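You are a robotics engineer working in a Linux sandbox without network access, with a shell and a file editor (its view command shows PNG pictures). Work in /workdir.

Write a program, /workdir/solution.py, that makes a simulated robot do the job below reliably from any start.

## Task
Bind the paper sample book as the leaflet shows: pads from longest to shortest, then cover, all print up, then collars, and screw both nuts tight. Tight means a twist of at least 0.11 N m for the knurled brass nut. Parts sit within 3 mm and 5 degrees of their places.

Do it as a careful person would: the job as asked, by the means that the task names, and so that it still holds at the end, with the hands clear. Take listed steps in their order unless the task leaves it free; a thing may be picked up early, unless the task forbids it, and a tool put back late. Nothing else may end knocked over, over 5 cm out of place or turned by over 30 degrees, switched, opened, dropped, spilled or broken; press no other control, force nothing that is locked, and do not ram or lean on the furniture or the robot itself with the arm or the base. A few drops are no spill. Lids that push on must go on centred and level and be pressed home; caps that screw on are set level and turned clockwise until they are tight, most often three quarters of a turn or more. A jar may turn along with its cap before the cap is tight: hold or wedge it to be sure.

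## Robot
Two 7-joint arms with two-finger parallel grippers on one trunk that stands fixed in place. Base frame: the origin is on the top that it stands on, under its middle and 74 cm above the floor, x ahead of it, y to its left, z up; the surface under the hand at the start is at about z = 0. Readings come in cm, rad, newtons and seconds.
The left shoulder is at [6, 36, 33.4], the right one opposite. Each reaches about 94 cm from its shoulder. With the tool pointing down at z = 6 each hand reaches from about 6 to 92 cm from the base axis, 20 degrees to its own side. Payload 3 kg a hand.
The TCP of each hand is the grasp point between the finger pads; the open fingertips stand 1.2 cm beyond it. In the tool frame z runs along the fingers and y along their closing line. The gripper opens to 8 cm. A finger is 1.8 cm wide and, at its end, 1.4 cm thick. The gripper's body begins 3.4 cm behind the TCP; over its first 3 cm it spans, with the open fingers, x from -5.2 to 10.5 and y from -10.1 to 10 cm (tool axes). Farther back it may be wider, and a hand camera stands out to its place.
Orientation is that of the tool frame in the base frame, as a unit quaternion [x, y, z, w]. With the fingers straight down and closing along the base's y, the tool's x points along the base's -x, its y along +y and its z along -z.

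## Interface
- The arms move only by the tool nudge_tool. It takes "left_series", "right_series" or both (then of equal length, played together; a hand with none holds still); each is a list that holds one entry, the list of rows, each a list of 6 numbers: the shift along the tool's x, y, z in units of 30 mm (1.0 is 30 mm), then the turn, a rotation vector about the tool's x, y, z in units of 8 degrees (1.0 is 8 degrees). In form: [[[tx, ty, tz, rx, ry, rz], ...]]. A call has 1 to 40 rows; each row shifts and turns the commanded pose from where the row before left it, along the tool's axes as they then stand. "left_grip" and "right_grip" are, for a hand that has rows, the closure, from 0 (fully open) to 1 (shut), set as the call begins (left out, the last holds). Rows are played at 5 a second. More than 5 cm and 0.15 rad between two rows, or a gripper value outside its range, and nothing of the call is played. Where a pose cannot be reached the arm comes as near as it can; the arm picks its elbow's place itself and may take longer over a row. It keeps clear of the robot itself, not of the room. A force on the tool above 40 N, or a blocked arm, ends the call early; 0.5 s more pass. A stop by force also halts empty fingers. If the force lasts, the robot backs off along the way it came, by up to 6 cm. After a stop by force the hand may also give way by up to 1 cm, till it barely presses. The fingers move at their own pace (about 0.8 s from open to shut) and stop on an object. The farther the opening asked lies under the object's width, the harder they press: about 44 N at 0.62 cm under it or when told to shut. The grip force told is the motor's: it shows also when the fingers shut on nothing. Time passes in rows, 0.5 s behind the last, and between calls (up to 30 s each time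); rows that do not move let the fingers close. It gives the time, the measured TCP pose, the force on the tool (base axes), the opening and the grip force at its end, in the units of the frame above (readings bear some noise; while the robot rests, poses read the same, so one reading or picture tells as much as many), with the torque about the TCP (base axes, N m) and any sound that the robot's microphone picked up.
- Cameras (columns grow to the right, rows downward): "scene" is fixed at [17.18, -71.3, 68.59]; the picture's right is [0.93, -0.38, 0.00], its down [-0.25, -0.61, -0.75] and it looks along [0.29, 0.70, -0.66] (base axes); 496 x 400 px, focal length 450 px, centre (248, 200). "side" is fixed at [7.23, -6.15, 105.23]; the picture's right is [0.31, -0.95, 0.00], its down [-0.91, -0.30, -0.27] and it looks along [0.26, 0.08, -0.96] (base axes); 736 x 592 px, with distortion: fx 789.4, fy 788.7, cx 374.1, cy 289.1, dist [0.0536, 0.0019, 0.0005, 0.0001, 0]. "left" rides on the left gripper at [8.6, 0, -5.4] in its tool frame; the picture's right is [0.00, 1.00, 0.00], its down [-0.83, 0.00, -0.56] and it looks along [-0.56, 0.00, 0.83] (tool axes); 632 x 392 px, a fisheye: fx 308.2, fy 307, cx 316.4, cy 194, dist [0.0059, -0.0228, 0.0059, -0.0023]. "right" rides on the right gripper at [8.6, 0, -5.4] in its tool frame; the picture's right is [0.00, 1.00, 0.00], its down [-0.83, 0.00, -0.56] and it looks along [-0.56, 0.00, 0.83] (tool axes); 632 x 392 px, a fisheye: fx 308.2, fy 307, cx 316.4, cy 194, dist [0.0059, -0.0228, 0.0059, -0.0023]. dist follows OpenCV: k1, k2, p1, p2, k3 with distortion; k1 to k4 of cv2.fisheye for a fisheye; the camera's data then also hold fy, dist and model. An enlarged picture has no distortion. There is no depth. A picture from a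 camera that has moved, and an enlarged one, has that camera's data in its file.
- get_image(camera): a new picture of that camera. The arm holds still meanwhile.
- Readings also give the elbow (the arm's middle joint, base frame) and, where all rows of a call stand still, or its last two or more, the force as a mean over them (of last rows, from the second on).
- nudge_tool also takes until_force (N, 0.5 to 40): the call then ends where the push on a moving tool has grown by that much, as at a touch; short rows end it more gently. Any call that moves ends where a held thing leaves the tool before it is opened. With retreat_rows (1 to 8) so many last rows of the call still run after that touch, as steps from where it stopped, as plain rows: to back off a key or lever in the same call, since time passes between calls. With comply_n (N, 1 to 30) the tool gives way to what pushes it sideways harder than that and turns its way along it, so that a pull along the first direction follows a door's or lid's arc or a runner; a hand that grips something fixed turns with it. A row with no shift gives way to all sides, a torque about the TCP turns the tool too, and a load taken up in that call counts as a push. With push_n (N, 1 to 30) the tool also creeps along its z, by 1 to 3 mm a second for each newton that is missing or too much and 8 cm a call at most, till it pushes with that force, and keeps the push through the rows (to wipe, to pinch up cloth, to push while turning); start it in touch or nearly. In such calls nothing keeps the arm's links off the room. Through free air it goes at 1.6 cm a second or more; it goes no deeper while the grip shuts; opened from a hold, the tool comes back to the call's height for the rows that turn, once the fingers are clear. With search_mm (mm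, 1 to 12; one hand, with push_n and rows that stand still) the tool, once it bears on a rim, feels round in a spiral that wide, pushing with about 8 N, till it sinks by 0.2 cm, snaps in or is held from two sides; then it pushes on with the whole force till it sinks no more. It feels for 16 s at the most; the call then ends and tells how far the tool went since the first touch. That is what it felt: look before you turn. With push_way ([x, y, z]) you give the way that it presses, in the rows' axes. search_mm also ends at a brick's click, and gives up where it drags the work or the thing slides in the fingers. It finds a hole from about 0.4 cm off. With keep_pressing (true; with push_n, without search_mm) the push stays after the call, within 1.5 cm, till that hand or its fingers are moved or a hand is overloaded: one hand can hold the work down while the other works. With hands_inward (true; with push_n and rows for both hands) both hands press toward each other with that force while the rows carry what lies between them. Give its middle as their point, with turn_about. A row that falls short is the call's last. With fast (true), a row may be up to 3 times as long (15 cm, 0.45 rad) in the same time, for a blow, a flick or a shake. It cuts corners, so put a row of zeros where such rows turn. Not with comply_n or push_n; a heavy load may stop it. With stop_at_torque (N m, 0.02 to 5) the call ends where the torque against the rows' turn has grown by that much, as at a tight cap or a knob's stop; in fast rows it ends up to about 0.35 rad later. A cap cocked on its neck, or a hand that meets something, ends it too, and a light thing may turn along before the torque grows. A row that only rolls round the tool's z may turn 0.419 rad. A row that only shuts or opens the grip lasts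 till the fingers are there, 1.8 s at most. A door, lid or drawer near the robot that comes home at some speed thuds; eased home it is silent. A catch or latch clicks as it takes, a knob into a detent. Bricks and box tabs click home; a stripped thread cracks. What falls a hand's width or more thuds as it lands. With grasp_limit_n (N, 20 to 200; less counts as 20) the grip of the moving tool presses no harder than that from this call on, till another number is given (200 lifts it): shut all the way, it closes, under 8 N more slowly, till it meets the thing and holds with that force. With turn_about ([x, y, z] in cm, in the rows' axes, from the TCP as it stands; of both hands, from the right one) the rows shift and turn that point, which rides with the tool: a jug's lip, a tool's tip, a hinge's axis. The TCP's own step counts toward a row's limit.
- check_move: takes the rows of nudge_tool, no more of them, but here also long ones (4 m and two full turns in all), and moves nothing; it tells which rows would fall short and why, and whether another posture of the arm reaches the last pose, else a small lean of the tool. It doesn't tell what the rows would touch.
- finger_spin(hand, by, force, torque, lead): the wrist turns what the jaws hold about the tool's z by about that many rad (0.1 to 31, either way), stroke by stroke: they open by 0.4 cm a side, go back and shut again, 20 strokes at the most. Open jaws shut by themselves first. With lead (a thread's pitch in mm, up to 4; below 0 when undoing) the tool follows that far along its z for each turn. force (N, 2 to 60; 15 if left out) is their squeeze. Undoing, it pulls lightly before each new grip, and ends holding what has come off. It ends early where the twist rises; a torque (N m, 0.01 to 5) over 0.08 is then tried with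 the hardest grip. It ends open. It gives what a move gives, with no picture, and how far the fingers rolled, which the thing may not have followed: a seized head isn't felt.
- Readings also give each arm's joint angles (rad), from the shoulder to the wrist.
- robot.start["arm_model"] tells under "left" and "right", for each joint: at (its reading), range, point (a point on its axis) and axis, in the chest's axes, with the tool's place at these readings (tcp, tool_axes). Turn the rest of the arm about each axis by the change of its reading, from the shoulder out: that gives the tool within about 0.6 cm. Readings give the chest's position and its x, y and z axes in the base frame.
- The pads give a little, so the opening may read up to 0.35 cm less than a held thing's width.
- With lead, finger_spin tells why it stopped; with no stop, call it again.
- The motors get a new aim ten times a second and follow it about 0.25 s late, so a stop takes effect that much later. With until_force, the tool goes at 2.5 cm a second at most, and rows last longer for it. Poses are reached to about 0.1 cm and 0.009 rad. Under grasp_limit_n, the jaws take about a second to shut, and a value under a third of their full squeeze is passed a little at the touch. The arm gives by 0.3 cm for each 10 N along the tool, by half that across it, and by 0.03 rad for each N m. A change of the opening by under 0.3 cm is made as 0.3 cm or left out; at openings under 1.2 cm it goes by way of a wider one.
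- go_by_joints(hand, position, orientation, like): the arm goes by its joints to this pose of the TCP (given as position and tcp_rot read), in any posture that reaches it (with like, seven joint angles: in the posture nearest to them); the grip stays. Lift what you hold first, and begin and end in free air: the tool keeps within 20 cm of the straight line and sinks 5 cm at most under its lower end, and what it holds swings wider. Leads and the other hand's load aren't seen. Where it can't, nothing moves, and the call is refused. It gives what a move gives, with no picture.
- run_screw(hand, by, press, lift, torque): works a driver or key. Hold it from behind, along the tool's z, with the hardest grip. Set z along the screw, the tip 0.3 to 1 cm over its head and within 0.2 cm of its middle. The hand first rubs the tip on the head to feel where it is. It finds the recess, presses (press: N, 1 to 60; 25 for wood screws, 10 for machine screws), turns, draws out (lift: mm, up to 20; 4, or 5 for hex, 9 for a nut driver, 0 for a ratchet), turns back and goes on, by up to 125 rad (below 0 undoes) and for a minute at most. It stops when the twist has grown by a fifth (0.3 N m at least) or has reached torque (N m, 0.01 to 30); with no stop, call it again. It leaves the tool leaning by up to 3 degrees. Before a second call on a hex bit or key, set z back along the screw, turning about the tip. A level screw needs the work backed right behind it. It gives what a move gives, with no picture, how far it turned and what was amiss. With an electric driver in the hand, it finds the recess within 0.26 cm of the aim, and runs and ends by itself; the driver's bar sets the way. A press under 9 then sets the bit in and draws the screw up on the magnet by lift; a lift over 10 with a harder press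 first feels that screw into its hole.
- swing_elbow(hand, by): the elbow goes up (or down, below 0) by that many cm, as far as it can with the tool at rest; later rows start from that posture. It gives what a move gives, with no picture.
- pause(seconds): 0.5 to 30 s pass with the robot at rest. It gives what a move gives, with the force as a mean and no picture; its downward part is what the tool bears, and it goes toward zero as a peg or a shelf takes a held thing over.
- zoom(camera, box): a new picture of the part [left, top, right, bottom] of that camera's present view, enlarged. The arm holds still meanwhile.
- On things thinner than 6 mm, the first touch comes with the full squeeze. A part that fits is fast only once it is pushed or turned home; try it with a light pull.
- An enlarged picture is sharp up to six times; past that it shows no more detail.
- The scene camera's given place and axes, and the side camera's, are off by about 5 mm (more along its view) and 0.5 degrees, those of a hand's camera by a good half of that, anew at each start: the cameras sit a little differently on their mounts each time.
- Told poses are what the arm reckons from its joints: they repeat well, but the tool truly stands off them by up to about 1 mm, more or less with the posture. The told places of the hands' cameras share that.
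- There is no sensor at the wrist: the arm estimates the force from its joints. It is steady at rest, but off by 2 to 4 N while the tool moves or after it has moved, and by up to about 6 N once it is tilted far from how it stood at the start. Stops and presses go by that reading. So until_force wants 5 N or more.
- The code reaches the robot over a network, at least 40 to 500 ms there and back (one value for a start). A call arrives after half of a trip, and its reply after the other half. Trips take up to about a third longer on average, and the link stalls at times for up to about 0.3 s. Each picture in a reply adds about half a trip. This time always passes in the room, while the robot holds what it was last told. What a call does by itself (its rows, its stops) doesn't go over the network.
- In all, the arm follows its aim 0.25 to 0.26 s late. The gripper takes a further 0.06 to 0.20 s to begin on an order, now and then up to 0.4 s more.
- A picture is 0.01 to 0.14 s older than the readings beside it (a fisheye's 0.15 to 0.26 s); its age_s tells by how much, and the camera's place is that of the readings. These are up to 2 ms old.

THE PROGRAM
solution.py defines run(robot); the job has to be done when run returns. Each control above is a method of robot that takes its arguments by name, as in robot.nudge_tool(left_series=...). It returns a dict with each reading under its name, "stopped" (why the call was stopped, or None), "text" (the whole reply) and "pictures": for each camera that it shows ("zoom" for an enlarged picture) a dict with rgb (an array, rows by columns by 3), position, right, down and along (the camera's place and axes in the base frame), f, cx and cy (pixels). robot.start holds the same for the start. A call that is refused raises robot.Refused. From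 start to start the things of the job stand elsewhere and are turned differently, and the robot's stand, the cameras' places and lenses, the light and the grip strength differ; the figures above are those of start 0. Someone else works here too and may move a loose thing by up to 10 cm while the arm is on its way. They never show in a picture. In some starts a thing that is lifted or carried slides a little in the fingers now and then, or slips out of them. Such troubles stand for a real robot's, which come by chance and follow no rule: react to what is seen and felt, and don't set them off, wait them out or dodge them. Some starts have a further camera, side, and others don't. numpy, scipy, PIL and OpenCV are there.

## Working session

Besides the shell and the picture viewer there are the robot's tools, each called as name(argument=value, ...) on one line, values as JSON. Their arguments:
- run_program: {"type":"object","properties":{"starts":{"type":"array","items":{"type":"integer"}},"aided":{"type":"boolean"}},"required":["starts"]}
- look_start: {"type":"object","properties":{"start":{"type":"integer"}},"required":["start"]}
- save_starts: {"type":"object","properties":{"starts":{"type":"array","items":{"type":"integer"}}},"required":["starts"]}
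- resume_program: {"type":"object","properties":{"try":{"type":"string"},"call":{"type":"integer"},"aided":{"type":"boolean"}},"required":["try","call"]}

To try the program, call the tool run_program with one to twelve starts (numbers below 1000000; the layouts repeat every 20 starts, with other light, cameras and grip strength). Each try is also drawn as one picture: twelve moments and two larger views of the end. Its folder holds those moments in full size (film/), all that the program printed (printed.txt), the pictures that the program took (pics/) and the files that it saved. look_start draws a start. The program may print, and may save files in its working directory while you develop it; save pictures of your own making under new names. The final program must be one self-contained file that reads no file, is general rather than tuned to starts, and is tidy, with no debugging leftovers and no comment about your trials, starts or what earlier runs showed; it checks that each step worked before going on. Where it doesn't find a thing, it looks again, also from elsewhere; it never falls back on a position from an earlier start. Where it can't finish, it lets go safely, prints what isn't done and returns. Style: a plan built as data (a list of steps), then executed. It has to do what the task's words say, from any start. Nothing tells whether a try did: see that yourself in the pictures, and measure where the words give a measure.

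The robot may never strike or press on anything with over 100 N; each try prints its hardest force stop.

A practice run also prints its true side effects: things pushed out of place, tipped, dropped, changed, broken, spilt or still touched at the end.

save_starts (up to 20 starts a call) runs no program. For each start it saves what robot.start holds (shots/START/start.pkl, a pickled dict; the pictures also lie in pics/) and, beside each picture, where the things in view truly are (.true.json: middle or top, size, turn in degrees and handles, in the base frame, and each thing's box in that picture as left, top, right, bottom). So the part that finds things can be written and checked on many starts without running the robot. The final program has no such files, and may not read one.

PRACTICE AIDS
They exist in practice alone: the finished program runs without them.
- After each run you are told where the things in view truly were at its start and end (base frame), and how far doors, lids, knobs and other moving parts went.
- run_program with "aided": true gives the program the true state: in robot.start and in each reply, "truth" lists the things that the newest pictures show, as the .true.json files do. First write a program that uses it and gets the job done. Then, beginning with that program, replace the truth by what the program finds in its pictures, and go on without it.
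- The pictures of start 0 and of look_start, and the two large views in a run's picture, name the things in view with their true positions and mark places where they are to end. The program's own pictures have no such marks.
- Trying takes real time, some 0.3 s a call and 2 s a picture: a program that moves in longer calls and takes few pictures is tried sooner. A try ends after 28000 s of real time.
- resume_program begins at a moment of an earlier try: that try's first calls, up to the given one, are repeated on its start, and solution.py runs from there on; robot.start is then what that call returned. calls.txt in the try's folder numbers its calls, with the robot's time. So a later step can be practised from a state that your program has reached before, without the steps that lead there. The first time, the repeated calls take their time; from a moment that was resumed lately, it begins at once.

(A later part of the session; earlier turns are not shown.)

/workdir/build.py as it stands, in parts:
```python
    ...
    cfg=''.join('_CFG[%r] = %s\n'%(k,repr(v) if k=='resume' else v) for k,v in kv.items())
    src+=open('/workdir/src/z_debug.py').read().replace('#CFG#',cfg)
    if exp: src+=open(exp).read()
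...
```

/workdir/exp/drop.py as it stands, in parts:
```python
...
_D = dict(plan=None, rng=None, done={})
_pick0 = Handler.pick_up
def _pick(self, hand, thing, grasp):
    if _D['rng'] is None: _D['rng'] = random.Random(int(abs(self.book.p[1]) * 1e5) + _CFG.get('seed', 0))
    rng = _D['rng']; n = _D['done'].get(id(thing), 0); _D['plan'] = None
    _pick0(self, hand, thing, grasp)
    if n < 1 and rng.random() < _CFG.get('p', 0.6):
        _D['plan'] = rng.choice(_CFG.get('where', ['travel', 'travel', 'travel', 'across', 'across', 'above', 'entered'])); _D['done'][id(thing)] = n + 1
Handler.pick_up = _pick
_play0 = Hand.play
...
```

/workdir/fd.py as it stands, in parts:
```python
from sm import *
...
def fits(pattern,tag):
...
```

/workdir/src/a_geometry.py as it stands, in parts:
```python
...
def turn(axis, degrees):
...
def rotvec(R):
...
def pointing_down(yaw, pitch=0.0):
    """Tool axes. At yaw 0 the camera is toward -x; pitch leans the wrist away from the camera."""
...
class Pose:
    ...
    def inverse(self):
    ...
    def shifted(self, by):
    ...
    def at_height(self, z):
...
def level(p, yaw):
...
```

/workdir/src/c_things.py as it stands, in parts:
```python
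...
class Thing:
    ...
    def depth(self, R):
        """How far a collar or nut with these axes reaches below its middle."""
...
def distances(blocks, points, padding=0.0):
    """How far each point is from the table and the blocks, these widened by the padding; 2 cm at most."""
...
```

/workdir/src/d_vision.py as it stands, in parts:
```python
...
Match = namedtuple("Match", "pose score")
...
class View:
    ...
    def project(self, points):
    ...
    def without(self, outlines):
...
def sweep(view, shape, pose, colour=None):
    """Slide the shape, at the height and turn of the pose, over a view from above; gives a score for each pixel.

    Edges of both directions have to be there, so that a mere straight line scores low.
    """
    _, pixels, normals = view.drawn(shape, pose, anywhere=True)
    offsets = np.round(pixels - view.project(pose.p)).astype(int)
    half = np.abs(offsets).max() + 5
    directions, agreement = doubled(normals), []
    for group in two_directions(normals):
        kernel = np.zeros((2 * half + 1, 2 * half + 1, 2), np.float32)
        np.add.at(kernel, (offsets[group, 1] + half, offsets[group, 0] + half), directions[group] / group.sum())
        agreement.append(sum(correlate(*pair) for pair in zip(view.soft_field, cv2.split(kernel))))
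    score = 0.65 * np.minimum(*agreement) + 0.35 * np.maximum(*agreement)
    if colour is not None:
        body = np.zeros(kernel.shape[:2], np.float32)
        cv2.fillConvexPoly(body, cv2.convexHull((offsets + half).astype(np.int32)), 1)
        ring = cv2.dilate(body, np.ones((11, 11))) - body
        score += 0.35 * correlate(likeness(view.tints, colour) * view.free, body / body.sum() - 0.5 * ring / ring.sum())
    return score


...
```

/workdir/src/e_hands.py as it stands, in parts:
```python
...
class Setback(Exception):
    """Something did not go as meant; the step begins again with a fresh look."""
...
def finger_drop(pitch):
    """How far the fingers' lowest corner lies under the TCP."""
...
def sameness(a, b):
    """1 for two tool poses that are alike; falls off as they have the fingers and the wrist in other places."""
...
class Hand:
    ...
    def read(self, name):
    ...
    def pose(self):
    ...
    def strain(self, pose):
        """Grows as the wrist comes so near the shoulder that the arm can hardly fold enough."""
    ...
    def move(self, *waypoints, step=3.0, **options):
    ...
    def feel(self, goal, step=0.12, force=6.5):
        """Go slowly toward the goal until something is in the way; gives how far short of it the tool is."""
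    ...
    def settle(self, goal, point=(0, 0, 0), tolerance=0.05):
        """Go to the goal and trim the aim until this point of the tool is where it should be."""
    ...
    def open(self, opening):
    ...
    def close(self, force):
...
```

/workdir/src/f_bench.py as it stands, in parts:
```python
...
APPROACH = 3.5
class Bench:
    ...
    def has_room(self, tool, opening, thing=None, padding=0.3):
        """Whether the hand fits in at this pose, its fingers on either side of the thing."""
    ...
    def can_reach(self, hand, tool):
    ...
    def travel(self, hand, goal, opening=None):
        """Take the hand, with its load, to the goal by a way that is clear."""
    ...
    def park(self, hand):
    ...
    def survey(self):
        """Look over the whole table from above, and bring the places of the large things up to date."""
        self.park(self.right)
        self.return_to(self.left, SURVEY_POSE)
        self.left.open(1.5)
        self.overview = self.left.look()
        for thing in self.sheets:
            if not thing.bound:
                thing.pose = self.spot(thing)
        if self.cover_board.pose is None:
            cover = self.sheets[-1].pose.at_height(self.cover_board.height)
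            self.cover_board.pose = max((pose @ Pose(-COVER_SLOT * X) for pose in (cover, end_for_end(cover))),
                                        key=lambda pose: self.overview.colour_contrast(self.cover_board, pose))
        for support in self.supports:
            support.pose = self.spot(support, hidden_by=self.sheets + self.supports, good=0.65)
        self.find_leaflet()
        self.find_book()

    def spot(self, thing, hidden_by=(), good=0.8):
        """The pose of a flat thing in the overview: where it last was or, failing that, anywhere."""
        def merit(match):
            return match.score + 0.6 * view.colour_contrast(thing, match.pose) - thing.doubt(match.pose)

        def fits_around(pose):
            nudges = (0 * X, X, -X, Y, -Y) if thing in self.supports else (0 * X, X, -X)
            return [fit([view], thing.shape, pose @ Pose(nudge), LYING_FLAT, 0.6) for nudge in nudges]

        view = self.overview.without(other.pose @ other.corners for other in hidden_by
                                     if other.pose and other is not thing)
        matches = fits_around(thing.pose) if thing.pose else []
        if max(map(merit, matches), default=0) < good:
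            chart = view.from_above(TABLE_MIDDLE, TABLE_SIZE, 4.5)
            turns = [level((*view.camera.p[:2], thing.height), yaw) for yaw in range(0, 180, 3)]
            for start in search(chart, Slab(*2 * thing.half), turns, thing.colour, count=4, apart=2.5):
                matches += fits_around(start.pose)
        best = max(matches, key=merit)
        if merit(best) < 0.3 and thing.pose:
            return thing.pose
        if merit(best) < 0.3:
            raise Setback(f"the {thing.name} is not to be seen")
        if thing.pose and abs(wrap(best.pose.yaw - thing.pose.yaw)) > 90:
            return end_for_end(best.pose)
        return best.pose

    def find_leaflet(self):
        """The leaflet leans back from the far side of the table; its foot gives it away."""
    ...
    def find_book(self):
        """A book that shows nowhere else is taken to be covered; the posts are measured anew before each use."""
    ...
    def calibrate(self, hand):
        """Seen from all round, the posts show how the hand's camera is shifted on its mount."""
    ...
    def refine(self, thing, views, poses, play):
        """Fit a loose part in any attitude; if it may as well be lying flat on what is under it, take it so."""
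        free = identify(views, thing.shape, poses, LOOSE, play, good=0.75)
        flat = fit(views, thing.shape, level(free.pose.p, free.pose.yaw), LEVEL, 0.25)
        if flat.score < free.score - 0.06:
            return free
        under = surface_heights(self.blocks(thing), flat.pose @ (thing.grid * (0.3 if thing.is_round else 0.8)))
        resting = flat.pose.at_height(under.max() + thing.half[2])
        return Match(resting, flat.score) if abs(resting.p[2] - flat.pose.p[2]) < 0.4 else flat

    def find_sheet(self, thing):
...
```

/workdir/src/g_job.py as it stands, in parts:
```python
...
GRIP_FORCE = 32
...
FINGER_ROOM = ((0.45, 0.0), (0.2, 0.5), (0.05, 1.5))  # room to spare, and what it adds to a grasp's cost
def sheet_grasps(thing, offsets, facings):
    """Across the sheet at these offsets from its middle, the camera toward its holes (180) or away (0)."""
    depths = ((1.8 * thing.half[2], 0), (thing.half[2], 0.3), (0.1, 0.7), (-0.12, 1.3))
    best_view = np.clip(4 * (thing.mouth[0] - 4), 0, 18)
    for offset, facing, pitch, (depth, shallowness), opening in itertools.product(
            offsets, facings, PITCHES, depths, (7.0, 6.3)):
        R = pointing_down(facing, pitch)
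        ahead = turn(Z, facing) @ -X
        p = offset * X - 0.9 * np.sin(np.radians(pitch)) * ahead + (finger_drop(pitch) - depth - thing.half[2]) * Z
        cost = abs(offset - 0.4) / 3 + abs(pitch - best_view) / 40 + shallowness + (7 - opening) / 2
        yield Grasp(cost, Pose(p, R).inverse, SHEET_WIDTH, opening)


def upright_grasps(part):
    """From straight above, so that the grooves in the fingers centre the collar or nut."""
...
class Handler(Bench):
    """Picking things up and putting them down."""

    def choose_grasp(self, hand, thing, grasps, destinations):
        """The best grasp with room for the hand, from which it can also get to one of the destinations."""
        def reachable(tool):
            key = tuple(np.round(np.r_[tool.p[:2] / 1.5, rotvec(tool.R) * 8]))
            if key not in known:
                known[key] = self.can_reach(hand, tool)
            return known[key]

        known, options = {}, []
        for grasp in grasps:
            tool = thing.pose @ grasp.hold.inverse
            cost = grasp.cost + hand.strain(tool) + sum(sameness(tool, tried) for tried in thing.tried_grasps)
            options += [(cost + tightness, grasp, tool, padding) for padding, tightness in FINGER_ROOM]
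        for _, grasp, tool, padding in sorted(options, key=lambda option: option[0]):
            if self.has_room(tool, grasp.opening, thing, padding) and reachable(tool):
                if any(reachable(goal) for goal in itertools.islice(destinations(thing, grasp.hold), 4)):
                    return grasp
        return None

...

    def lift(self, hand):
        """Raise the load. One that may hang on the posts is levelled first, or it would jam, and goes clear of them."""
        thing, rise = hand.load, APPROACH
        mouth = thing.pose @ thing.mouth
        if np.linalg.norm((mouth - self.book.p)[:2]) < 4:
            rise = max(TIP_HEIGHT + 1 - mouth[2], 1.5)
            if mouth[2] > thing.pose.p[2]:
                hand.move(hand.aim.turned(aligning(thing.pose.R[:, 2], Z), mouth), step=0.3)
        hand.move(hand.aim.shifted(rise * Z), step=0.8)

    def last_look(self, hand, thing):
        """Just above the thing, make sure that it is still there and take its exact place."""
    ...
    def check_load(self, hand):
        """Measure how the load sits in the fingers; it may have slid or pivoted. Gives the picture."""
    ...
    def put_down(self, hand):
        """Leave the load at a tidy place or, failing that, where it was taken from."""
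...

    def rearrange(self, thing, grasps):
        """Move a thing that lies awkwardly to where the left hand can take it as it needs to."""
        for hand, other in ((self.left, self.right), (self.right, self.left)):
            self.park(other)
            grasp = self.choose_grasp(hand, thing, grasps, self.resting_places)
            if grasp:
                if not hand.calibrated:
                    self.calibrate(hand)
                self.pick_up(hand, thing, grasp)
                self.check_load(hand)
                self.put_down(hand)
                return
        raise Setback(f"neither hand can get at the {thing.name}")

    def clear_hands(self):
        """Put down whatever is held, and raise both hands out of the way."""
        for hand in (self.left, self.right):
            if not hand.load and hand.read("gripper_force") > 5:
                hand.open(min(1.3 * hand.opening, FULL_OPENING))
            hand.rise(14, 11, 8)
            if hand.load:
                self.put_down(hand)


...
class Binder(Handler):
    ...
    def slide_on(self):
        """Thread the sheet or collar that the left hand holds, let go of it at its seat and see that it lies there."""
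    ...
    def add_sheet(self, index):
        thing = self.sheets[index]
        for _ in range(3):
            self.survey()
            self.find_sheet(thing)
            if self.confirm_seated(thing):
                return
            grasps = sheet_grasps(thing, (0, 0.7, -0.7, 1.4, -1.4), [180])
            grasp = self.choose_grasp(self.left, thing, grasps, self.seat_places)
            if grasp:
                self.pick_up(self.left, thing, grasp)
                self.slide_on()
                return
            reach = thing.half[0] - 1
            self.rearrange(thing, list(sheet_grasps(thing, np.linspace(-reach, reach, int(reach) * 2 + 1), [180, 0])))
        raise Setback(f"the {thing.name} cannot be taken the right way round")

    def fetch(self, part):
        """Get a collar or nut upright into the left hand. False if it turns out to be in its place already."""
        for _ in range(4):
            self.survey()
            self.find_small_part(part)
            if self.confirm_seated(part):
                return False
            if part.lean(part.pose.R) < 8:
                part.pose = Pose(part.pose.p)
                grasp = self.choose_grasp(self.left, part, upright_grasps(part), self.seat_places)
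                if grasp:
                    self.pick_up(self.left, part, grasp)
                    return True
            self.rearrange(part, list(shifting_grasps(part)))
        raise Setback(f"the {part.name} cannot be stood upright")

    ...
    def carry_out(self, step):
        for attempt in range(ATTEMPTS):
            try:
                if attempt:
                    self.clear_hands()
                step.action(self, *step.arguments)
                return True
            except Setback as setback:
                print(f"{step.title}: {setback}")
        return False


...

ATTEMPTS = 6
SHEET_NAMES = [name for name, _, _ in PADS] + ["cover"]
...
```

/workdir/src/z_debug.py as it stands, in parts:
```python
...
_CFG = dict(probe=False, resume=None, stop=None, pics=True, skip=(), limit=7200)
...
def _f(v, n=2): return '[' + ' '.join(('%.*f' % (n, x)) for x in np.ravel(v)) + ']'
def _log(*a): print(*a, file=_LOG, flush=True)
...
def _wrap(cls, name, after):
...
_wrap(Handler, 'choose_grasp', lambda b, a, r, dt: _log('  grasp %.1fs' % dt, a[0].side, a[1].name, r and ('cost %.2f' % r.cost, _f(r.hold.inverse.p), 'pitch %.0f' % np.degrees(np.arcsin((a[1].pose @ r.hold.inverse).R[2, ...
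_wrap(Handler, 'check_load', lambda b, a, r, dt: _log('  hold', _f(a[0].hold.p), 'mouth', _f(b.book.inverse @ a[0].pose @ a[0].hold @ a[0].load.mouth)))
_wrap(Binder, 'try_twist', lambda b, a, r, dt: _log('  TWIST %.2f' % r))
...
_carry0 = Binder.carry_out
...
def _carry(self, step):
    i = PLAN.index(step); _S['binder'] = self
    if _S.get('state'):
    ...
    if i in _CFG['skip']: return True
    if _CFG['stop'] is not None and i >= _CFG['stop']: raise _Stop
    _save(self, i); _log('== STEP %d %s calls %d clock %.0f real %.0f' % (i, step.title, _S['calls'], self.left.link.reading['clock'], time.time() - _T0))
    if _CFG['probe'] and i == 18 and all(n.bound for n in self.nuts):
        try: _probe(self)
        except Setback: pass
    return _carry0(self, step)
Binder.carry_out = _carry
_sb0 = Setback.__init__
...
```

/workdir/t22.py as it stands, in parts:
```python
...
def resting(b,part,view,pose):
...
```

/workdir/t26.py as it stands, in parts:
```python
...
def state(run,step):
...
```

```bash
cd /workdir && cat > ed.py <<'E'
d,e,f,g='src/d_vision.py','src/e_hands.py','src/f_bench.py','src/g_job.py'
def sub(f,a,b,n=1):
    s=open(f).read(); assert s.count(a)>=1,(f,a); open(f,'w').write(s.replace(a,b,n))
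def between(f,a,b,new):
    s=open(f).read(); i=s.index(a); j=s.index(b,i); open(f,'w').write(s[:i]+new+s[j:])
E
python3 - <<'E'
from ed import *
sub(d,'''    offsets = np.round(pixels - view.project(pose.p)).astype(int)
''','''    size = max(view.free.shape)
    offsets = np.round(np.clip(pixels - view.project(pose.p), -size, size)).astype(int)
''')
sub(f,'''        resting = flat.pose.at_height(under.max() + thing.half[2])
        return Match(resting, flat.score) if abs(resting.p[2] - flat.pose.p[2]) < 0.4 else flat
''','''        rise, sight = under.max() + thing.half[2] - flat.pose.p[2], flat.pose.p - views[0].camera.p
        if abs(rise) > max(0.4, 0.02 * np.linalg.norm(sight)):
            return flat
        return Match(flat.pose.shifted(rise * (Z if abs(rise) < 0.25 else sight / sight[2])), flat.score)
''')
sub(f,'''        for thing in self.sheets:
            if not thing.bound:
                thing.pose = self.spot(thing)
''','''        self.find_leaflet()
        for thing in self.sheets:
            if not thing.bound:
                thing.pose = self.spot(thing)
''')
sub(f,'''        self.find_leaflet()
        self.find_book()
''','''        self.find_book()
''')
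sub(f,'''        view = self.overview.without(other.pose @ other.corners for other in hidden_by
''','''        view = self.overview.without(other.pose @ other.corners for other in (self.leaflet, *hidden_by)
''')
between(g,'    def choose_grasp(','    def lift(','''    def fits(self, thing, grasp, tool, padding):
        """Whether the hand has room for a grasp, and closes on nothing but the thing."""
        return self.has_room(tool, grasp.opening, thing, padding) and self.has_room(tool, grasp.width - 0.3, thing, 0)

    def choose_grasp(self, hand, thing, grasps, destinations):
        """The best grasp with room for the hand, from which it can also get to one of the destinations."""
        def reachable(tool):
            key = tuple(np.round(np.r_[tool.p[:2] / 1.5, rotvec(tool.R) * 8]))
            if key not in known:
                known[key] = self.can_reach(hand, tool)
            return known[key]

        known, options = {}, []
        for grasp in grasps:
            tool = thing.pose @ grasp.hold.inverse
            cost = grasp.cost + hand.strain(tool) + sum(sameness(tool, tried) for tried in thing.tried_grasps)
            options += [(cost + tightness, grasp, tool, padding) for padding, tightness in FINGER_ROOM]
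        for _, grasp, tool, padding in sorted(options, key=lambda option: option[0]):
            if self.fits(thing, grasp, tool, padding) and reachable(tool):
                if any(reachable(goal) for goal in itertools.islice(destinations(thing, grasp.hold), 4)):
                    return grasp
        return None

    def pick_up(self, hand, thing, grasps, destinations):
        """Take the thing by the best of the grasps; False if none of them will do."""
        for _ in range(4):
            grasp = self.choose_grasp(hand, thing, grasps, destinations)
            if grasp is None:
                break
            if not hand.calibrated:
                self.calibrate(hand)
            self.travel(hand, (thing.pose @ grasp.hold.inverse).shifted(APPROACH * Z), opening=grasp.opening)
            self.last_look(hand, thing)
            tool = thing.pose @ grasp.hold.inverse
            thing.tried_grasps.append(tool)
            if self.fits(thing, grasp, tool.shifted(0.04 * Z), padding=0):
                self.take(hand, thing, grasp, tool)
                self.lift(hand)
                return True
        return False

    def take(self, hand, thing, grasp, tool):
        """Go down and close. For a sheet that lies flat on something, the fingers first feel for that surface."""
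        flat_on = not thing.is_round and not self.has_room(tool.shifted(-0.12 * Z), grasp.opening, thing, padding=0)
        further = 0.4 if flat_on else 0.0
        hand.settle(tool.shifted(1.6 * Z), tolerance=0.1)
        short = hand.feel(hand.aim.shifted(-(1.6 + further) * Z))
        if short > 0.35 + further:
            raise Setback(f"the fingers landed on something beside the {thing.name}")
        if short:
            hand.move(hand.aim.shifted((0.04 if flat_on else 0.12) * Z))
        hand.close(GRIP_FORCE)
        if not -0.45 < hand.opening - grasp.width < 0.2:
            hand.open(grasp.opening)
            raise Setback(f"the fingers did not close on the {thing.name}")
        hand.load, hand.hold, hand.taken_at = thing, grasp.hold, hand.aim

''')
between(g,'    def rearrange(','    def clear_hands(','''    def carry_aside(self, hand, thing, grasps):
        if not self.pick_up(hand, thing, grasps, self.resting_places):
            return False
        self.check_load(hand)
        self.put_down(hand)
        return True

    def way_out(self, thing, grasps):
        """The shift of a thing that is hemmed in after which most of these grasps have room."""
        def merit(shift):
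            way = thing.pose @ thing.grid + 0.12 * Z + np.linspace(0, 1, 9)[:, None, None] * shift
            clearance = np.minimum(distances(blocks, way).min(axis=1), 0)
            there = thing.pose.shifted(shift)
            room = sum(self.fits(thing, grasp, there @ grasp.hold.inverse, 0.3) for grasp in sample)
            return np.sqrt(room) + 20 * (clearance.min() - clearance[0]) - 0.15 * np.linalg.norm(shift)

        blocks, sample = self.blocks(thing), grasps[::len(grasps) // 60 | 1]
        return max((turn(Z, thing.pose.yaw + angle) @ (distance * X)
                    for distance in (2, 3.5, 5, 7) for angle in range(0, 360, 30)), key=merit)

    def drag_clear(self, hand, thing, grasps):
        """Press on the thing with the shut fingers and slide it; False if this hand cannot get there."""
        shift = self.way_out(thing, grasps)
        top = thing.pose.p + (thing.depth(thing.pose.R) if thing.is_round else thing.half[2]) * Z
        for pitch, yaw in itertools.product((0, 25, -15, 45), (0, -90, 90)):
            start = Pose(top + finger_drop(pitch) * Z, pointing_down(yaw, pitch))
            if all(self.has_room(tool, 0, thing) and self.can_reach(hand, tool) for tool in (start, start.shifted(shift))):
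                self.travel(hand, start.shifted(APPROACH * Z), opening=0.3)
                hand.feel(start.shifted(-Z))
                hand.move(hand.aim.shifted(-0.2 * Z))
                hand.move(hand.aim.shifted(shift), step=0.4, until_force=16)
                thing.pose = thing.pose.shifted((hand.aim.p - start.p) * (X + Y))
                hand.move(hand.aim.shifted(APPROACH * Z), step=0.8)
                return True
        return False

    def rearrange(self, thing, grasps):
        """Move a thing that lies awkwardly to where the left hand can take it as it needs to."""
        hands = ((self.left, self.right), (self.right, self.left))
        for means, (hand, other) in itertools.product((self.carry_aside, self.drag_clear), hands):
            self.park(other)
            if means(hand, thing, grasps):
                return
        raise Setback(f"neither hand can get at the {thing.name}")

''')
sub(g,'''            grasps = sheet_grasps(thing, (0, 0.7, -0.7, 1.4, -1.4), [180])
            grasp = self.choose_grasp(self.left, thing, grasps, self.seat_places)
            if grasp:
                self.pick_up(self.left, thing, grasp)
                self.slide_on()
''','''            grasps = list(sheet_grasps(thing, (0, 0.7, -0.7, 1.4, -1.4), [180]))
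            if self.pick_up(self.left, thing, grasps, self.seat_places):
                self.slide_on()
''')
sub(g,'''        thing = self.sheets[index]
        for _ in range(3):''','''        thing = self.sheets[index]
        for _ in range(4):''')
sub(g,'''                grasp = self.choose_grasp(self.left, part, upright_grasps(part), self.seat_places)
                if grasp:
                    self.pick_up(self.left, part, grasp)
                    return True
''','''                if self.pick_up(self.left, part, list(upright_grasps(part)), self.seat_places):
                    return True
''')
sub(g,'''        cost = abs(offset - 0.4) / 3 + abs(pitch - best_view) / 40 + shallowness + (7 - opening) / 2
''','''        cost = abs(offset - 0.4) / 3 + abs(pitch - best_view) / 40 + shallowness * (1 + abs(pitch) / 80) + (7 - opening) / 2
''')
sub(g,"ATTEMPTS = 6","ATTEMPTS = 8")
sub(g,"            except Setback as setback:\n                print(f\"{step.title}: {setback}\")","            except (Setback, ValueError, cv2.error) as setback:\n                print(f\"{step.title}: {setback}\")")
z='src/z_debug.py'
sub(z,"_wrap(Handler, 'check_load'","_wrap(Handler, 'way_out', lambda b, a, r, dt: _log('  way_out %.1fs' % dt, _f(r)))\n_wrap(Handler, 'check_load'")
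sub(z,"    return _carry0(self, step)\n","""    def action(b, *a):
        try: step.action(b, *a)
        except (ValueError, cv2.error): _log('!! SETBACK CRASH', traceback.format_exc()); raise
    return _carry0(self, step._replace(action=action))
""")
sub(z,"    if _CFG['probe'] and i == 18 and all(n.bound for n in self.nuts):","    if _CFG['probe'] and i == 18 and all(n.bound for n in self.nuts) and not _S.get('probed'):\n        _S['probed'] = True")
sub(z,"    if _CFG['stop'] is not None and i >= _CFG['stop']: raise _Stop","    if _CFG['stop'] is not None and _CFG['stop'] <= i < 18: return True")
x='exp/drop.py'
sub(x,"_pick0 = Handler.pick_up\ndef _pick(self, hand, thing, grasp):","_pick0 = Handler.take\ndef _pick(self, hand, thing, grasp, tool):")
sub(x,"    _pick0(self, hand, thing, grasp)\n","    _pick0(self, hand, thing, grasp, tool)\n")
sub(x,"Handler.pick_up = _pick","Handler.take = _pick")
E
python3 build.py stop=14 exp=exp/drop.py; cat t26.py | head -20; cat dev.py | head -20
```

```text
1934 lines
from fd import *
def state(run,step):
    st=pickle.load(open('runs/%s/state%02d.pkl'%(run,step),'rb')); b=Binder(FakeRobot()); b.book=unplain(st['book'])
    for t,(p,s,bd) in zip(b.things,st['things']): t.pose,t.seat,t.bound=unplain(p),unplain(s),bd
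    b.can_reach=lambda h,tool: -200<h.yaw_of(tool)<50
    return b
if __name__=='__main__':
  for run,step,part in (('033_start42',11,1),('033_start43',10,0),('033_start54',11,1),('033_start57',10,0),('033_start50',13,3),('033_start52',13,3),('033_start59',13,3),('033_start58',4,1),('033_start58',4,0)):
    b=state(run,step); P=(b.collars+b.nuts)[part]
    if run[-2:] in '42 43 54 57 50':
        F=[F for n,tag,F in fits(run,'refine<examine')][-1]; P.pose=Pose(*F['pose'])
    if step<10:
        for t in b.sheets: t.bound=True
        b.set_book(b.book)
    t0=time.time(); G=list(shifting_grasps(P)); t1=time.time(); g=b.choose_grasp(b.left,P,G,b.resting_places)
    print(run,P.name,P.pose.p,'axis',P.pose.R[:,2],'board',b.cover_board.pose.p[:2],len(G),'%.1f %.1fs'%(t1-t0,time.time()-t1))
    if g:
        tool=P.pose@g.hold.inverse; d=next(b.resting_places(P,g.hold))
        print('    cost %.2f'%g.cost,g.hold.p,'w%.2f o%.2f'%(g.width,g.opening),'yaw %.0f pitch %.0f'%(b.left.yaw_of(tool),np.degrees(np.arcsin(tool.R[2,0]))),'-> ',d.p,'yaw %.0f'%b.left.yaw_of(d),righting_pitch(P,g.hold.R),'lean %.0f'%P.lean((d@g.hold).R))
import glob,pickle,time,sys,os
_src=''.join(open(f).read() for f in sorted(glob.glob('/workdir/src/[a-y]_*.py')))
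exec(compile(_src,'src','exec'))
from mont import mont
np.set_printoptions(precision=3,suppress=True,linewidth=200)
def load(f): return pickle.load(open(sorted(glob.glob(f))[0],'rb'))
def mkview(c,mount=None):
    cam=Pose(c['position'],Rotation.from_matrix(np.column_stack([c['right'],c['down'],c['along']])).as_matrix())
    if mount is not None: cam=cam@mount
    v=View(c['rgb'],cam,np.array([c['f'],c.get('fy',c['f'])]),np.array([c['cx'],c['cy']])-0.5,c.get('dist'))
    if c.get('dist') is not None: v.free[c['rgb'].max(axis=2)<6]=0
    return v
def draw(view,items,crop=None,w=None):
    im=view.rgb[...,::-1].copy(); k=1
    allp=[]
    if crop is not None:
        pts=np.vstack([view.project(p@s.visible_edges(p.inverse@view.camera.p)[:,:3]) for s,p in items])
        c=(pts.min(0)+pts.max(0))/2; h=np.ptp(pts,axis=0).max()/2*crop+2; k=(w or 400)/(2*h)
        M=np.array([[k,0,-k*(c[0]-h)],[0,k,-k*(c[1]-h)]]); im=cv2.warpAffine(im,M,((w or 400),)*2,flags=cv2.INTER_CUBIC)
    else: M=np.array([[1,0,0],[0,1,0.]])
```

```bash
cd /workdir && cat > t42.py <<'E'
from t26 import *
for run,step,i,p,yaw in (('037_start75',1,0,(35.5,2.4,0.6),90),('037_start60',1,0,(35.9,2.4,0.6),90),('037_start76',9,8,(35,-2,0.45),95),('037_start76',5,4,(24,-2,0.6),95)):
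    b=state(run,step); t=b.sheets[i]; t.pose=level(p,yaw); reach=t.half[0]-1
    G=list(sheet_grasps(t, np.linspace(-reach, reach, int(reach) * 2 + 1), [180, 0]))
    t0=time.time(); g=b.choose_grasp(b.left,t,G,b.resting_places); t1=time.time(); s=b.way_out(t,G); t2=time.time()
    t.pose=t.pose.shifted(s); g2=b.choose_grasp(b.left,t,G,b.resting_places)
    print(run,len(G),len(G)//60|1,g and g.cost,s,'%.1f %.1f'%(t1-t0,t2-t1),g2 and (g2.cost,g2.hold.inverse.p),[q.pose.p[:2] for q in b.collars+b.nuts])
E
python3 t42.py
```

```text
037_start75 2176 37 None [-0. -7.  0.] 4.9 2.5 (np.float64(3.2750000000000004), array([-4.708,  0.   ,  1.331])) [array([39.378, -2.868]), array([39.489, -6.17 ]), array([48.432,  1.389]), array([ 45.089, -13.227])]
037_start60 2176 37 None [0. 7. 0.] 4.8 2.4 (np.float64(3.358333333333333), array([7.392, 0.   , 1.111])) [array([46.716, -6.487]), array([39.656, -4.962]), array([49.937,  1.049]), array([49.404, -2.599])]
037_start76 896 15 None [-0.61   6.973  0.   ] 2.8 3.2 (np.float64(2.645833333333334), array([ 3.356, -0.   ,  1.387])) [array([46.108, -9.063]), array([38.494, -4.549]), array([ 49.654, -18.168]), array([48.498, -5.791])]
037_start76 1664 27 None [-6.973 -0.61   0.   ] 4.0 2.7 (np.float64(0.9908333333333333), array([-0.156,  0.   ,  1.017])) [array([46.108, -9.063]), array([38.494, -4.549]), array([ 49.654, -18.168]), array([48.498, -5.791])]
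```

run_program(starts=[71,73,75,76,79,60], aided=true)

```text
start 71: the program ran to its end; ended at 435 s after 402 calls; force stops 0; side effects: none; picture: runs/038_start71/film.png
truly, at the start (base frame, cm): back board with posts middle [29.5, -3.0, 3.9], turned -90.0 degrees; purple paper pad middle [32.2, 25.5, 1.9], turned -90.0 degrees; blue paper pad middle [40.8, -31.5, 1.9], turned -90.0 degrees; green paper pad middle [23.6, -31.5, 1.9], turned -90.0 degrees; yellow paper pad middle [49.4, 25.5, 1.9], turned -90.0 degrees; orange paper pad middle [49.4, -31.5, 1.9], turned -90.0 degrees; red paper pad middle [23.6, 25.5, 1.9], turned -90.0 degrees; pink paper pad middle [40.8, 25.5, 1.9], turned -90.0 degrees; white paper pad middle [32.2, -31.5, 1.9], turned -90.0 degrees; front cover middle [44.0, 5.5, 1.8], turned -90.0 degrees; steel collar middle [49.9, -16.9, 0.4], turned 30.0 degrees; steel collar middle [45.4, -8.5, 1.2], turned -56.0 degrees; knurled brass nut middle [49.6, 6.4, 0.7], turned -151.0 degrees; knurled brass nut middle [39.3, -6.1, 0.7], turned -85.0 degrees; left pad board middle [36.5, 25.5, 0.8], turned -90.0 degrees; sample book leaflet middle [62.6, -3.0, 13.3], turned -90.0 degrees
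truly, at the end (base frame, cm): back board with posts middle [29.1, -3.0, 3.9], turned -90.0 degrees; purple paper pad middle [29.1, -2.8, 1.0], turned -90.0 degrees; blue paper pad middle [29.1, -2.1, 1.6], turned -90.0 degrees; green paper pad middle [32.6, -10.3, 1.9], turned -90.0 degrees; yellow paper pad middle [49.4, 25.5, 1.9], turned -90.0 degrees; orange paper pad middle [49.4, -31.5, 1.9], turned -90.0 degrees; red paper pad middle [23.6, 25.5, 1.9], turned -90.0 degrees; pink paper pad middle [40.8, 25.5, 1.9], turned -90.0 degrees; white paper pad middle [32.2, -31.5, 1.9], turned -90.0 degrees; front cover middle [44.0, 5.5, 1.8], turned -90.0 degrees; steel collar middle [49.9, -16.9, 0.4], turned 30.0 degrees; steel collar middle [45.4, -8.5, 1.2], turned -56.0 degrees; knurled brass nut middle [49.6, 6.4, 0.7], turned -151.0 degrees; knurled brass nut middle [39.3, -6.1, 0.7], turned -85.0 degrees; teal t-shirt middle [43.3, -63.0, 3.0], its own corners (two of the hem, then the upper outer ends) [[35.6, -60.9, 0.2], [42.2, -65.9, 0.5], [42.1, -71.6, 0.1], [37.8, -54.1, 0.1]], the middle of its top edge [53.2, -65.5, 0.9], 18% lying open
put on the purple pad: the purple pad slipped out of the fingers
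put on the purple pad: the purple pad slipped out of the fingers
put on the blue pad: the blue pad slipped out of the fingers
put on the green pad: the left hand did not get through: it fell short
put on the green pad: the green pad slipped out of the fingers
put on the green pad: the green pad is not to be seen lying print up
put on the green pad: neither hand can get at the green pad
put on the green pad: the green pad is not to be seen lying print up
put on the green pad: the green pad is not to be seen lying print up
put on the green pad: neither hand can get at the green pad
put on the green pad: neither hand can get at the green pad
Not done: put on the green pad; put on the yellow pad; put on the orange pad; put on the red pad; put on the pink pad; put on the white pad; put on the cover; put on the first collar; put on the second collar; put on the first nut; put on the second nut; run the first nut down; run the second nut down; tighten the first nut; tighten the second nut; take the hands away

start 73: the program ran to its end; ended at 884 s after 668 calls; force stops 0; side effects: none; picture: runs/038_start73/film.png
truly, at the start (base frame, cm): back board with posts middle [29.5, 2.0, 3.9], turned -90.0 degrees; purple paper pad middle [32.2, 30.5, 1.9], turned -90.0 degrees; blue paper pad middle [40.8, -26.5, 1.9], turned -90.0 degrees; green paper pad middle [23.6, -26.5, 1.9], turned -90.0 degrees; yellow paper pad middle [49.4, 30.5, 1.9], turned -90.0 degrees; orange paper pad middle [49.4, -26.5, 1.9], turned -90.0 degrees; red paper pad middle [23.6, 30.5, 1.9], turned -90.0 degrees; pink paper pad middle [40.8, 30.5, 1.9], turned -90.0 degrees; white paper pad middle [32.2, -26.5, 1.9], turned -90.0 degrees; front cover middle [44.0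, 10.5, 1.8], turned -90.0 degrees; steel collar middle [49.6, -6.6, 0.4], turned 74.0 degrees; steel collar middle [39.5, -3.6, 0.4], turned -174.0 degrees; knurled brass nut middle [45.1, -13.1, 0.7], turned 0.0 degrees; knurled brass nut middle [38.2, 1.1, 0.7], turned 60.0 degrees; left pad board middle [36.5, 30.5, 0.8], turned -90.0 degrees; sample book leaflet middle [62.6, 2.0, 13.3], turned -90.0 degrees
truly, at the end (base frame, cm): back board with posts middle [28.8, 2.2, 3.9], turned -90.0 degrees; purple paper pad middle [28.9, 2.4, 1.0], turned -90.0 degrees; blue paper pad middle [28.9, 3.0, 1.6], turned -90.0 degrees; green paper pad middle [28.9, 3.8, 2.2], turned -90.0 degrees; yellow paper pad middle [28.9, 4.4, 2.8], turned -90.0 degrees; orange paper pad middle [28.9, 5.2, 3.4], turned -90.0 degrees; red paper pad middle [28.9, 5.8, 4.0], turned -90.0 degrees; pink paper pad middle [28.9, 6.5, 4.6], turned -90.0 degrees; white paper pad middle [32.3, 32.3, 1.9], turned -90.0 degrees; front cover middle [32.3, 30.5, 2.4], turned -90.0 degrees; steel collar middle [49.6, -6.6, 0.4], turned 74.0 degrees; steel collar middle [39.5, -3.6, 0.4], turned -174.0 degrees; knurled brass nut middle [45.1, -13.1, 0.7], turned 0.0 degrees; knurled brass nut middle [38.2, 1.1, 0.7], turned 60.0 degrees; teal t-shirt middle [43.4, -58.0, 3.0], its own corners (two of the hem, then the upper outer ends) [[35.6, -55.9, 0.2], [42.2, -60.9, 0.5], [42.1, -66.6, 0.1], [37.8, -49.1, 0.1]], the middle of its top edge [53.2, -60.5, 0.9], 18% lying open
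put on the purple pad: the purple pad slipped out of the fingers
put on the orange pad: the orange pad slipped out of the fingers
put on the red pad: the red pad slipped out of the fingers
put on the pink pad: the pink pad slipped out of the fingers
put on the white pad: the white pad slipped out of the fingers
put on the white pad: the white pad sits askew in the fingers
put on the cover: the cover slipped out of the fingers
put on the cover: the fingers did not close on the cover
put on the cover: the fingers did not close on the cover
put on the cover: the posts are not where they were
put on the cover: the posts are not where they were
put on the cover: the posts are not where they were
put on the cover: the posts are not where they were
put on the cover: the posts are not where they were
Not done: put on the cover; put on the first collar; put on the second collar; put on the first nut; put on the second nut; run the first nut down; run the second nut down; tighten the first nut; tighten the second nut; take the hands away

start 75: the program ran to its end; ended at 1113 s after 748 calls; force stops 0; side effects: none; picture: runs/038_start75/film.png
truly, at the start (base frame, cm): back board with posts middle [29.5, 2.0, 3.9], turned -90.0 degrees; purple paper pad middle [31.4, 29.2, 1.9], turned -89.0 degrees; blue paper pad middle [41.3, -27.6, 1.9], turned -89.0 degrees; green paper pad middle [24.1, -28.0, 1.9], turned -89.0 degrees; yellow paper pad middle [48.6, 29.6, 1.9], turned -89.0 degrees; orange paper pad middle [49.9, -27.4, 1.9], turned -89.0 degrees; red paper pad middle [22.8, 29.0, 1.9], turned -89.0 degrees; pink paper pad middle [40.0, 29.4, 1.9], turned -89.0 degrees; white paper pad middle [32.7, -27.8, 1.9], turned -89.0 degrees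; front cover middle [44.8, 10.9, 1.8], turned -88.0 degrees; steel collar middle [39.6, -6.1, 0.4], turned 129.0 degrees; steel collar middle [39.5, -2.8, 0.4], turned 25.0 degrees; knurled brass nut middle [48.6, 1.4, 1.5], turned -94.0 degrees; knurled brass nut middle [45.2, -13.2, 0.7], turned 174.0 degrees; sample book leaflet middle [62.4, 1.4, 13.3], turned -89.0 degrees; right pad board middle [36.9, -27.7, 0.8], turned -89.0 degrees
truly, at the end (base frame, cm): back board with posts middle [29.4, 2.1, 3.9], turned -90.0 degrees; purple paper pad middle [29.4, 2.3, 1.0], turned -90.0 degrees; blue paper pad middle [29.4, 3.0, 1.6], turned -90.0 degrees; green paper pad middle [29.4, 3.8, 2.2], turned -90.0 degrees; yellow paper pad middle [29.4, 4.4, 2.8], turned -90.0 degrees; orange paper pad middle [29.4, 5.1, 3.4], turned -90.0 degrees; red paper pad middle [29.4, 5.8, 4.0], turned -90.0 degrees; pink paper pad middle [29.4, 6.5, 4.6], turned -89.0 degrees; white paper pad middle [29.3, 7.2, 5.2], turned -90.0 degrees; front cover middle [29.3, 7.9, 5.6], turned -90.0 degrees; steel collar middle [31.2, 11.0, 6.2], turned -41.0 degrees; steel collar middle [27.6, 10.9, 6.2], turned -16.0 degrees; knurled brass nut middle [27.6, 10.9, 7.8], turned -56.0 degrees; knurled brass nut middle [31.2, 10.9, 7.8], turned -58.0 degrees; teal t-shirt middle [43.3, -58.0, 3.0], its own corners (two of the hem, then the upper outer ends) [[35.6, -55.9, 0.2], [42.2, -60.9, 0.5], [42.1, -66.6, 0.1], [37.8, -49.1, 0.1]], the middle of its top edge [53.2, -60.5, 0.9], 18% lying open
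put on the yellow pad: the yellow pad slipped out of the fingers
put on the red pad: the red pad slipped out of the fingers
put on the pink pad: the pink pad slipped out of the fingers
put on the pink pad: neither hand can get at the pink pad
put on the pink pad: the pink pad is not to be seen lying print up
put on the white pad: the white pad slipped out of the fingers
put on the second collar: the collar slipped out of the fingers
The book is bound and both nuts are tight.

start 76: the program ran to its end; ended at 3066 s after 3461 calls; force stops 1, the hardest at 40 N; side effects: none; picture: runs/038_start76/film.png
truly, at the start (base frame, cm): back board with posts middle [30.2, -4.8, 3.9], turned -88.0 degrees; purple paper pad middle [32.2, 25.5, 1.9], turned -90.0 degrees; blue paper pad middle [40.8, -31.5, 1.9], turned -90.0 degrees; green paper pad middle [23.6, -31.5, 1.9], turned -90.0 degrees; yellow paper pad middle [49.4, 25.5, 1.9], turned -90.0 degrees; orange paper pad middle [49.4, -31.5, 1.9], turned -90.0 degrees; red paper pad middle [23.6, 25.5, 1.9], turned -90.0 degrees; pink paper pad middle [40.8, 25.5, 1.9], turned -90.0 degrees; white paper pad middle [32.2, -31.5, 1.9], turned -90.0 degrees; front cover middle [45.6, 6.5, 1.8], turned -93.0 degrees; steel collar middle [46.1, -9.1, 1.2], turned -1.0 degrees; steel collar middle [38.5, -4.6, 0.4], turned 99.0 degrees; knurled brass nut middle [48.5, -5.8, 1.5], turned 74.0 degrees; knurled brass nut middle [49.7, -18.2, 0.7], turned 169.0 degrees; sample book leaflet middle [62.6, -3.0, 13.3], turned -90.0 degrees; right pad board middle [36.5, -31.5, 0.8], turned -90.0 degrees
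truly, at the end (base frame, cm): back board with posts middle [30.1, -4.8, 3.9], turned -87.0 degrees; purple paper pad middle [30.1, -4.6, 1.0], turned -88.0 degrees; blue paper pad middle [30.1, -3.9, 1.6], turned -88.0 degrees; green paper pad middle [30.0, -3.2, 2.2], turned -88.0 degrees; yellow paper pad middle [30.0, -2.5, 2.8], turned -88.0 degrees; orange paper pad middle [30.0, -1.8, 3.4], turned -88.0 degrees; red paper pad middle [30.0, -1.1, 4.0], turned -88.0 degrees; pink paper pad middle [29.9, -0.4, 4.6], turned -87.0 degrees; white paper pad middle [30.0, 0.3, 5.2], turned -87.0 degrees; front cover middle [29.9, 1.0, 5.6], turned -88.0 degrees; steel collar middle [28.0, 3.9, 6.2], turned -40.0 degrees; steel collar middle [31.5, 4.1, 6.2], turned 7.0 degrees; knurled brass nut middle [27.9, 3.9, 7.8], turned -67.0 degrees; knurled brass nut middle [34.1, 3.3, 1.0], turned -48.0 degrees; teal t-shirt middle [43.4, -63.0, 3.0], its own corners (two of the hem, then the upper outer ends) [[35.6, -60.9, 0.2], [42.2, -65.9, 0.5], [42.1, -71.6, 0.1], [37.8, -54.1, 0.1]], the middle of its top edge [53.2, -65.5, 0.9], 18% lying open
put on the blue pad: the blue pad slipped out of the fingers
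put on the orange pad: the orange pad slipped out of the fingers
put on the red pad: the red pad slipped out of the fingers
put on the red pad: the red pad slipped out of the fingers
put on the pink pad: the pink pad slipped out of the fingers
put on the white pad: the white pad slipped out of the fingers
put on the cover: the cover slipped out of the fingers
put on the cover: the cover slipped out of the fingers
put on the cover: the cover slipped out of the fingers
put on the second collar: the collar slipped out of the fingers
put on the first nut: the nut slipped out of the fingers
put on the first nut: the left hand did not get through: stopped in row 3 (left hand): the force on the tool passed its limit at 40 N (the readings are from after the stop); the commanded pose is now the measured one
put on the first nut: the nut cannot be stood upright
put on the second nut: the nut slipped out of the fingers
put on the second nut: a nut is not to be found
put on the second nut: the left hand did not get through: it fell short
put on the second nut: the left hand did not get through: it fell short
  return _methods._mean(a, axis=axis, dtype=dtype,
  ret = ret.dtype.type(ret / rcount)
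put on the second nut: a nut is not to be found
put on the second nut: the left hand cannot get a view
put on the second nut: the left hand did not get through: it fell short
put on the second nut: the left hand cannot get a view
Not done: put on the second nut; run the first nut down; run the second nut down; tighten the first nut; tighten the second nut; take the hands away

start 79: the program ran to its end; ended at 1177 s after 979 calls; force stops 0; side effects: none; picture: runs/038_start79/film.png
truly, at the start (base frame, cm): back board with posts middle [29.5, -3.0, 3.9], turned -90.0 degrees; purple paper pad middle [32.3, 23.7, 1.9], turned -90.0 degrees; blue paper pad middle [40.9, -33.3, 1.9], turned -90.0 degrees; green paper pad middle [23.7, -33.3, 1.9], turned -90.0 degrees; yellow paper pad middle [49.5, 23.7, 1.9], turned -90.0 degrees; orange paper pad middle [49.5, -33.3, 1.9], turned -90.0 degrees; red paper pad middle [23.7, 23.7, 1.9], turned -90.0 degrees; pink paper pad middle [40.9, 23.7, 1.9], turned -90.0 degrees; white paper pad middle [32.3, -33.3, 1.9], turned -90.0 degrees; front cover middle [44.0, 5.5, 1.8], turned -90.0 degrees; steel collar middle [39.5, -4.0, 0.4], turned 79.0 degrees; steel collar middle [49.4, -1.9, 0.4], turned -123.0 degrees; knurled brass nut middle [38.4, -11.2, 0.9], turned 82.0 degrees; knurled brass nut middle [49.2, -17.7, 0.7], turned -65.0 degrees; sample book leaflet middle [62.7, -4.8, 13.3], turned -90.0 degrees; right pad board middle [36.6, -33.3, 0.8], turned -90.0 degrees
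truly, at the end (base frame, cm): back board with posts middle [29.6, -2.5, 3.9], turned -90.0 degrees; purple paper pad middle [29.3, -2.3, 1.0], turned -92.0 degrees; blue paper pad middle [29.6, -1.6, 1.6], turned -90.0 degrees; green paper pad middle [29.6, -1.0, 2.2], turned -90.0 degrees; yellow paper pad middle [29.7, -0.3, 2.8], turned -90.0 degrees; orange paper pad middle [29.7, 0.4, 3.4], turned -90.0 degrees; red paper pad middle [29.7, 1.2, 4.0], turned -90.0 degrees; pink paper pad middle [29.7, 1.8, 4.6], turned -90.0 degrees; white paper pad middle [29.7, 2.5, 5.2], turned -90.0 degrees; front cover middle [29.7, 3.3, 5.6], turned -90.0 degrees; steel collar middle [31.5, 6.2, 6.2], turned 27.0 degrees; steel collar middle [27.9, 6.3, 6.2], turned -170.0 degrees; knurled brass nut middle [31.5, 6.2, 7.8], turned -104.0 degrees; knurled brass nut middle [27.9, 6.3, 7.8], turned 0.0 degrees; teal t-shirt middle [43.4, -63.0, 3.0], its own corners (two of the hem, then the upper outer ends) [[35.6, -60.9, 0.2], [42.2, -65.9, 0.5], [42.1, -71.6, 0.1], [37.8, -54.1, 0.1]], the middle of its top edge [53.2, -65.5, 0.9], 18% lying open
put on the purple pad: the purple pad slipped out of the fingers
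put on the blue pad: the blue pad slipped out of the fingers
put on the blue pad: the blue pad cannot be taken the right way round
put on the orange pad: the left hand did not get through: it fell short
put on the cover: the cover slipped out of the fingers
put on the first collar: the collar slipped out of the fingers
The book is bound and both nuts are tight.

start 60: the program ran to its end; ended at 434 s after 330 calls; force stops 0; side effects: none; picture: runs/038_start60/film.png
truly, at the start (base frame, cm): back board with posts middle [29.5, 2.0, 3.9], turned -90.0 degrees; purple paper pad middle [32.2, 30.5, 1.9], turned -90.0 degrees; blue paper pad middle [40.8, -26.5, 1.9], turned -90.0 degrees; green paper pad middle [23.6, -26.5, 1.9], turned -90.0 degrees; yellow paper pad middle [49.4, 30.5, 1.9], turned -90.0 degrees; orange paper pad middle [49.4, -26.5, 1.9], turned -90.0 degrees; red paper pad middle [23.6, 30.5, 1.9], turned -90.0 degrees; pink paper pad middle [40.8, 30.5, 1.9], turned -90.0 degrees; white paper pad middle [32.2, -26.5, 1.9], turned -90.0 degrees; front cover middle [45.5, 11.7, 1.8], turned -86.0 degrees; steel collar middle [46.7, -6.5, 1.2], turned -113.0 degrees; steel collar middle [39.5, -5.0, 0.4], turned 124.0 degrees; knurled brass nut middle [49.3, -2.6, 1.5], turned -127.0 degrees; knurled brass nut middle [49.9, 1.1, 1.5], turned 22.0 degrees; sample book leaflet middle [62.6, 2.0, 13.3], turned -90.0 degrees; right pad board middle [36.5, -26.5, 0.8], turned -90.0 degrees
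truly, at the end (base frame, cm): back board with posts middle [29.5, 2.2, 3.9], turned -90.0 degrees; purple paper pad middle [29.5, 2.4, 1.0], turned -90.0 degrees; blue paper pad middle [29.6, 3.2, 1.6], turned -90.0 degrees; green paper pad middle [29.5, 3.8, 2.2], turned -90.0 degrees; yellow paper pad middle [33.4, 8.4, 2.7], turned -92.0 degrees; orange paper pad middle [49.4, -26.5, 1.9], turned -90.0 degrees; red paper pad middle [23.6, 30.5, 1.9], turned -90.0 degrees; pink paper pad middle [40.8, 30.5, 1.9], turned -90.0 degrees; white paper pad middle [32.2, -26.5, 1.9], turned -90.0 degrees; front cover middle [45.5, 11.7, 1.8], turned -86.0 degrees; steel collar middle [46.7, -6.5, 1.2], turned -113.0 degrees; steel collar middle [39.5, -5.0, 0.4], turned 124.0 degrees; knurled brass nut middle [49.3, -2.6, 1.5], turned -127.0 degrees; knurled brass nut middle [49.9, 1.1, 1.5], turned 22.0 degrees; teal t-shirt middle [43.4, -58.0, 3.0], its own corners (two of the hem, then the upper outer ends) [[35.6, -55.9, 0.2], [42.2, -60.9, 0.5], [42.1, -66.6, 0.1], [37.8, -49.1, 0.1]], the middle of its top edge [53.2, -60.5, 0.9], 18% lying open
put on the blue pad: the blue pad slipped out of the fingers
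put on the green pad: the green pad slipped out of the fingers
put on the yellow pad: the yellow pad slipped out of the fingers
put on the yellow pad: the yellow pad is not to be seen lying print up
put on the yellow pad: the yellow pad is not to be seen lying print up
put on the yellow pad: the yellow pad is not to be seen lying print up
put on the yellow pad: the yellow pad is not to be seen lying print up
put on the yellow pad: the yellow pad is not to be seen lying print up
put on the yellow pad: the yellow pad is not to be seen lying print up
put on the yellow pad: the yellow pad is not to be seen lying print up
Not done: put on the yellow pad; put on the orange pad; put on the red pad; put on the pink pad; put on the white pad; put on the cover; put on the first collar; put on the second collar; put on the first nut; put on the second nut; run the first nut down; run the second nut down; tighten the first nut; tighten the second nut; take the hands away
```

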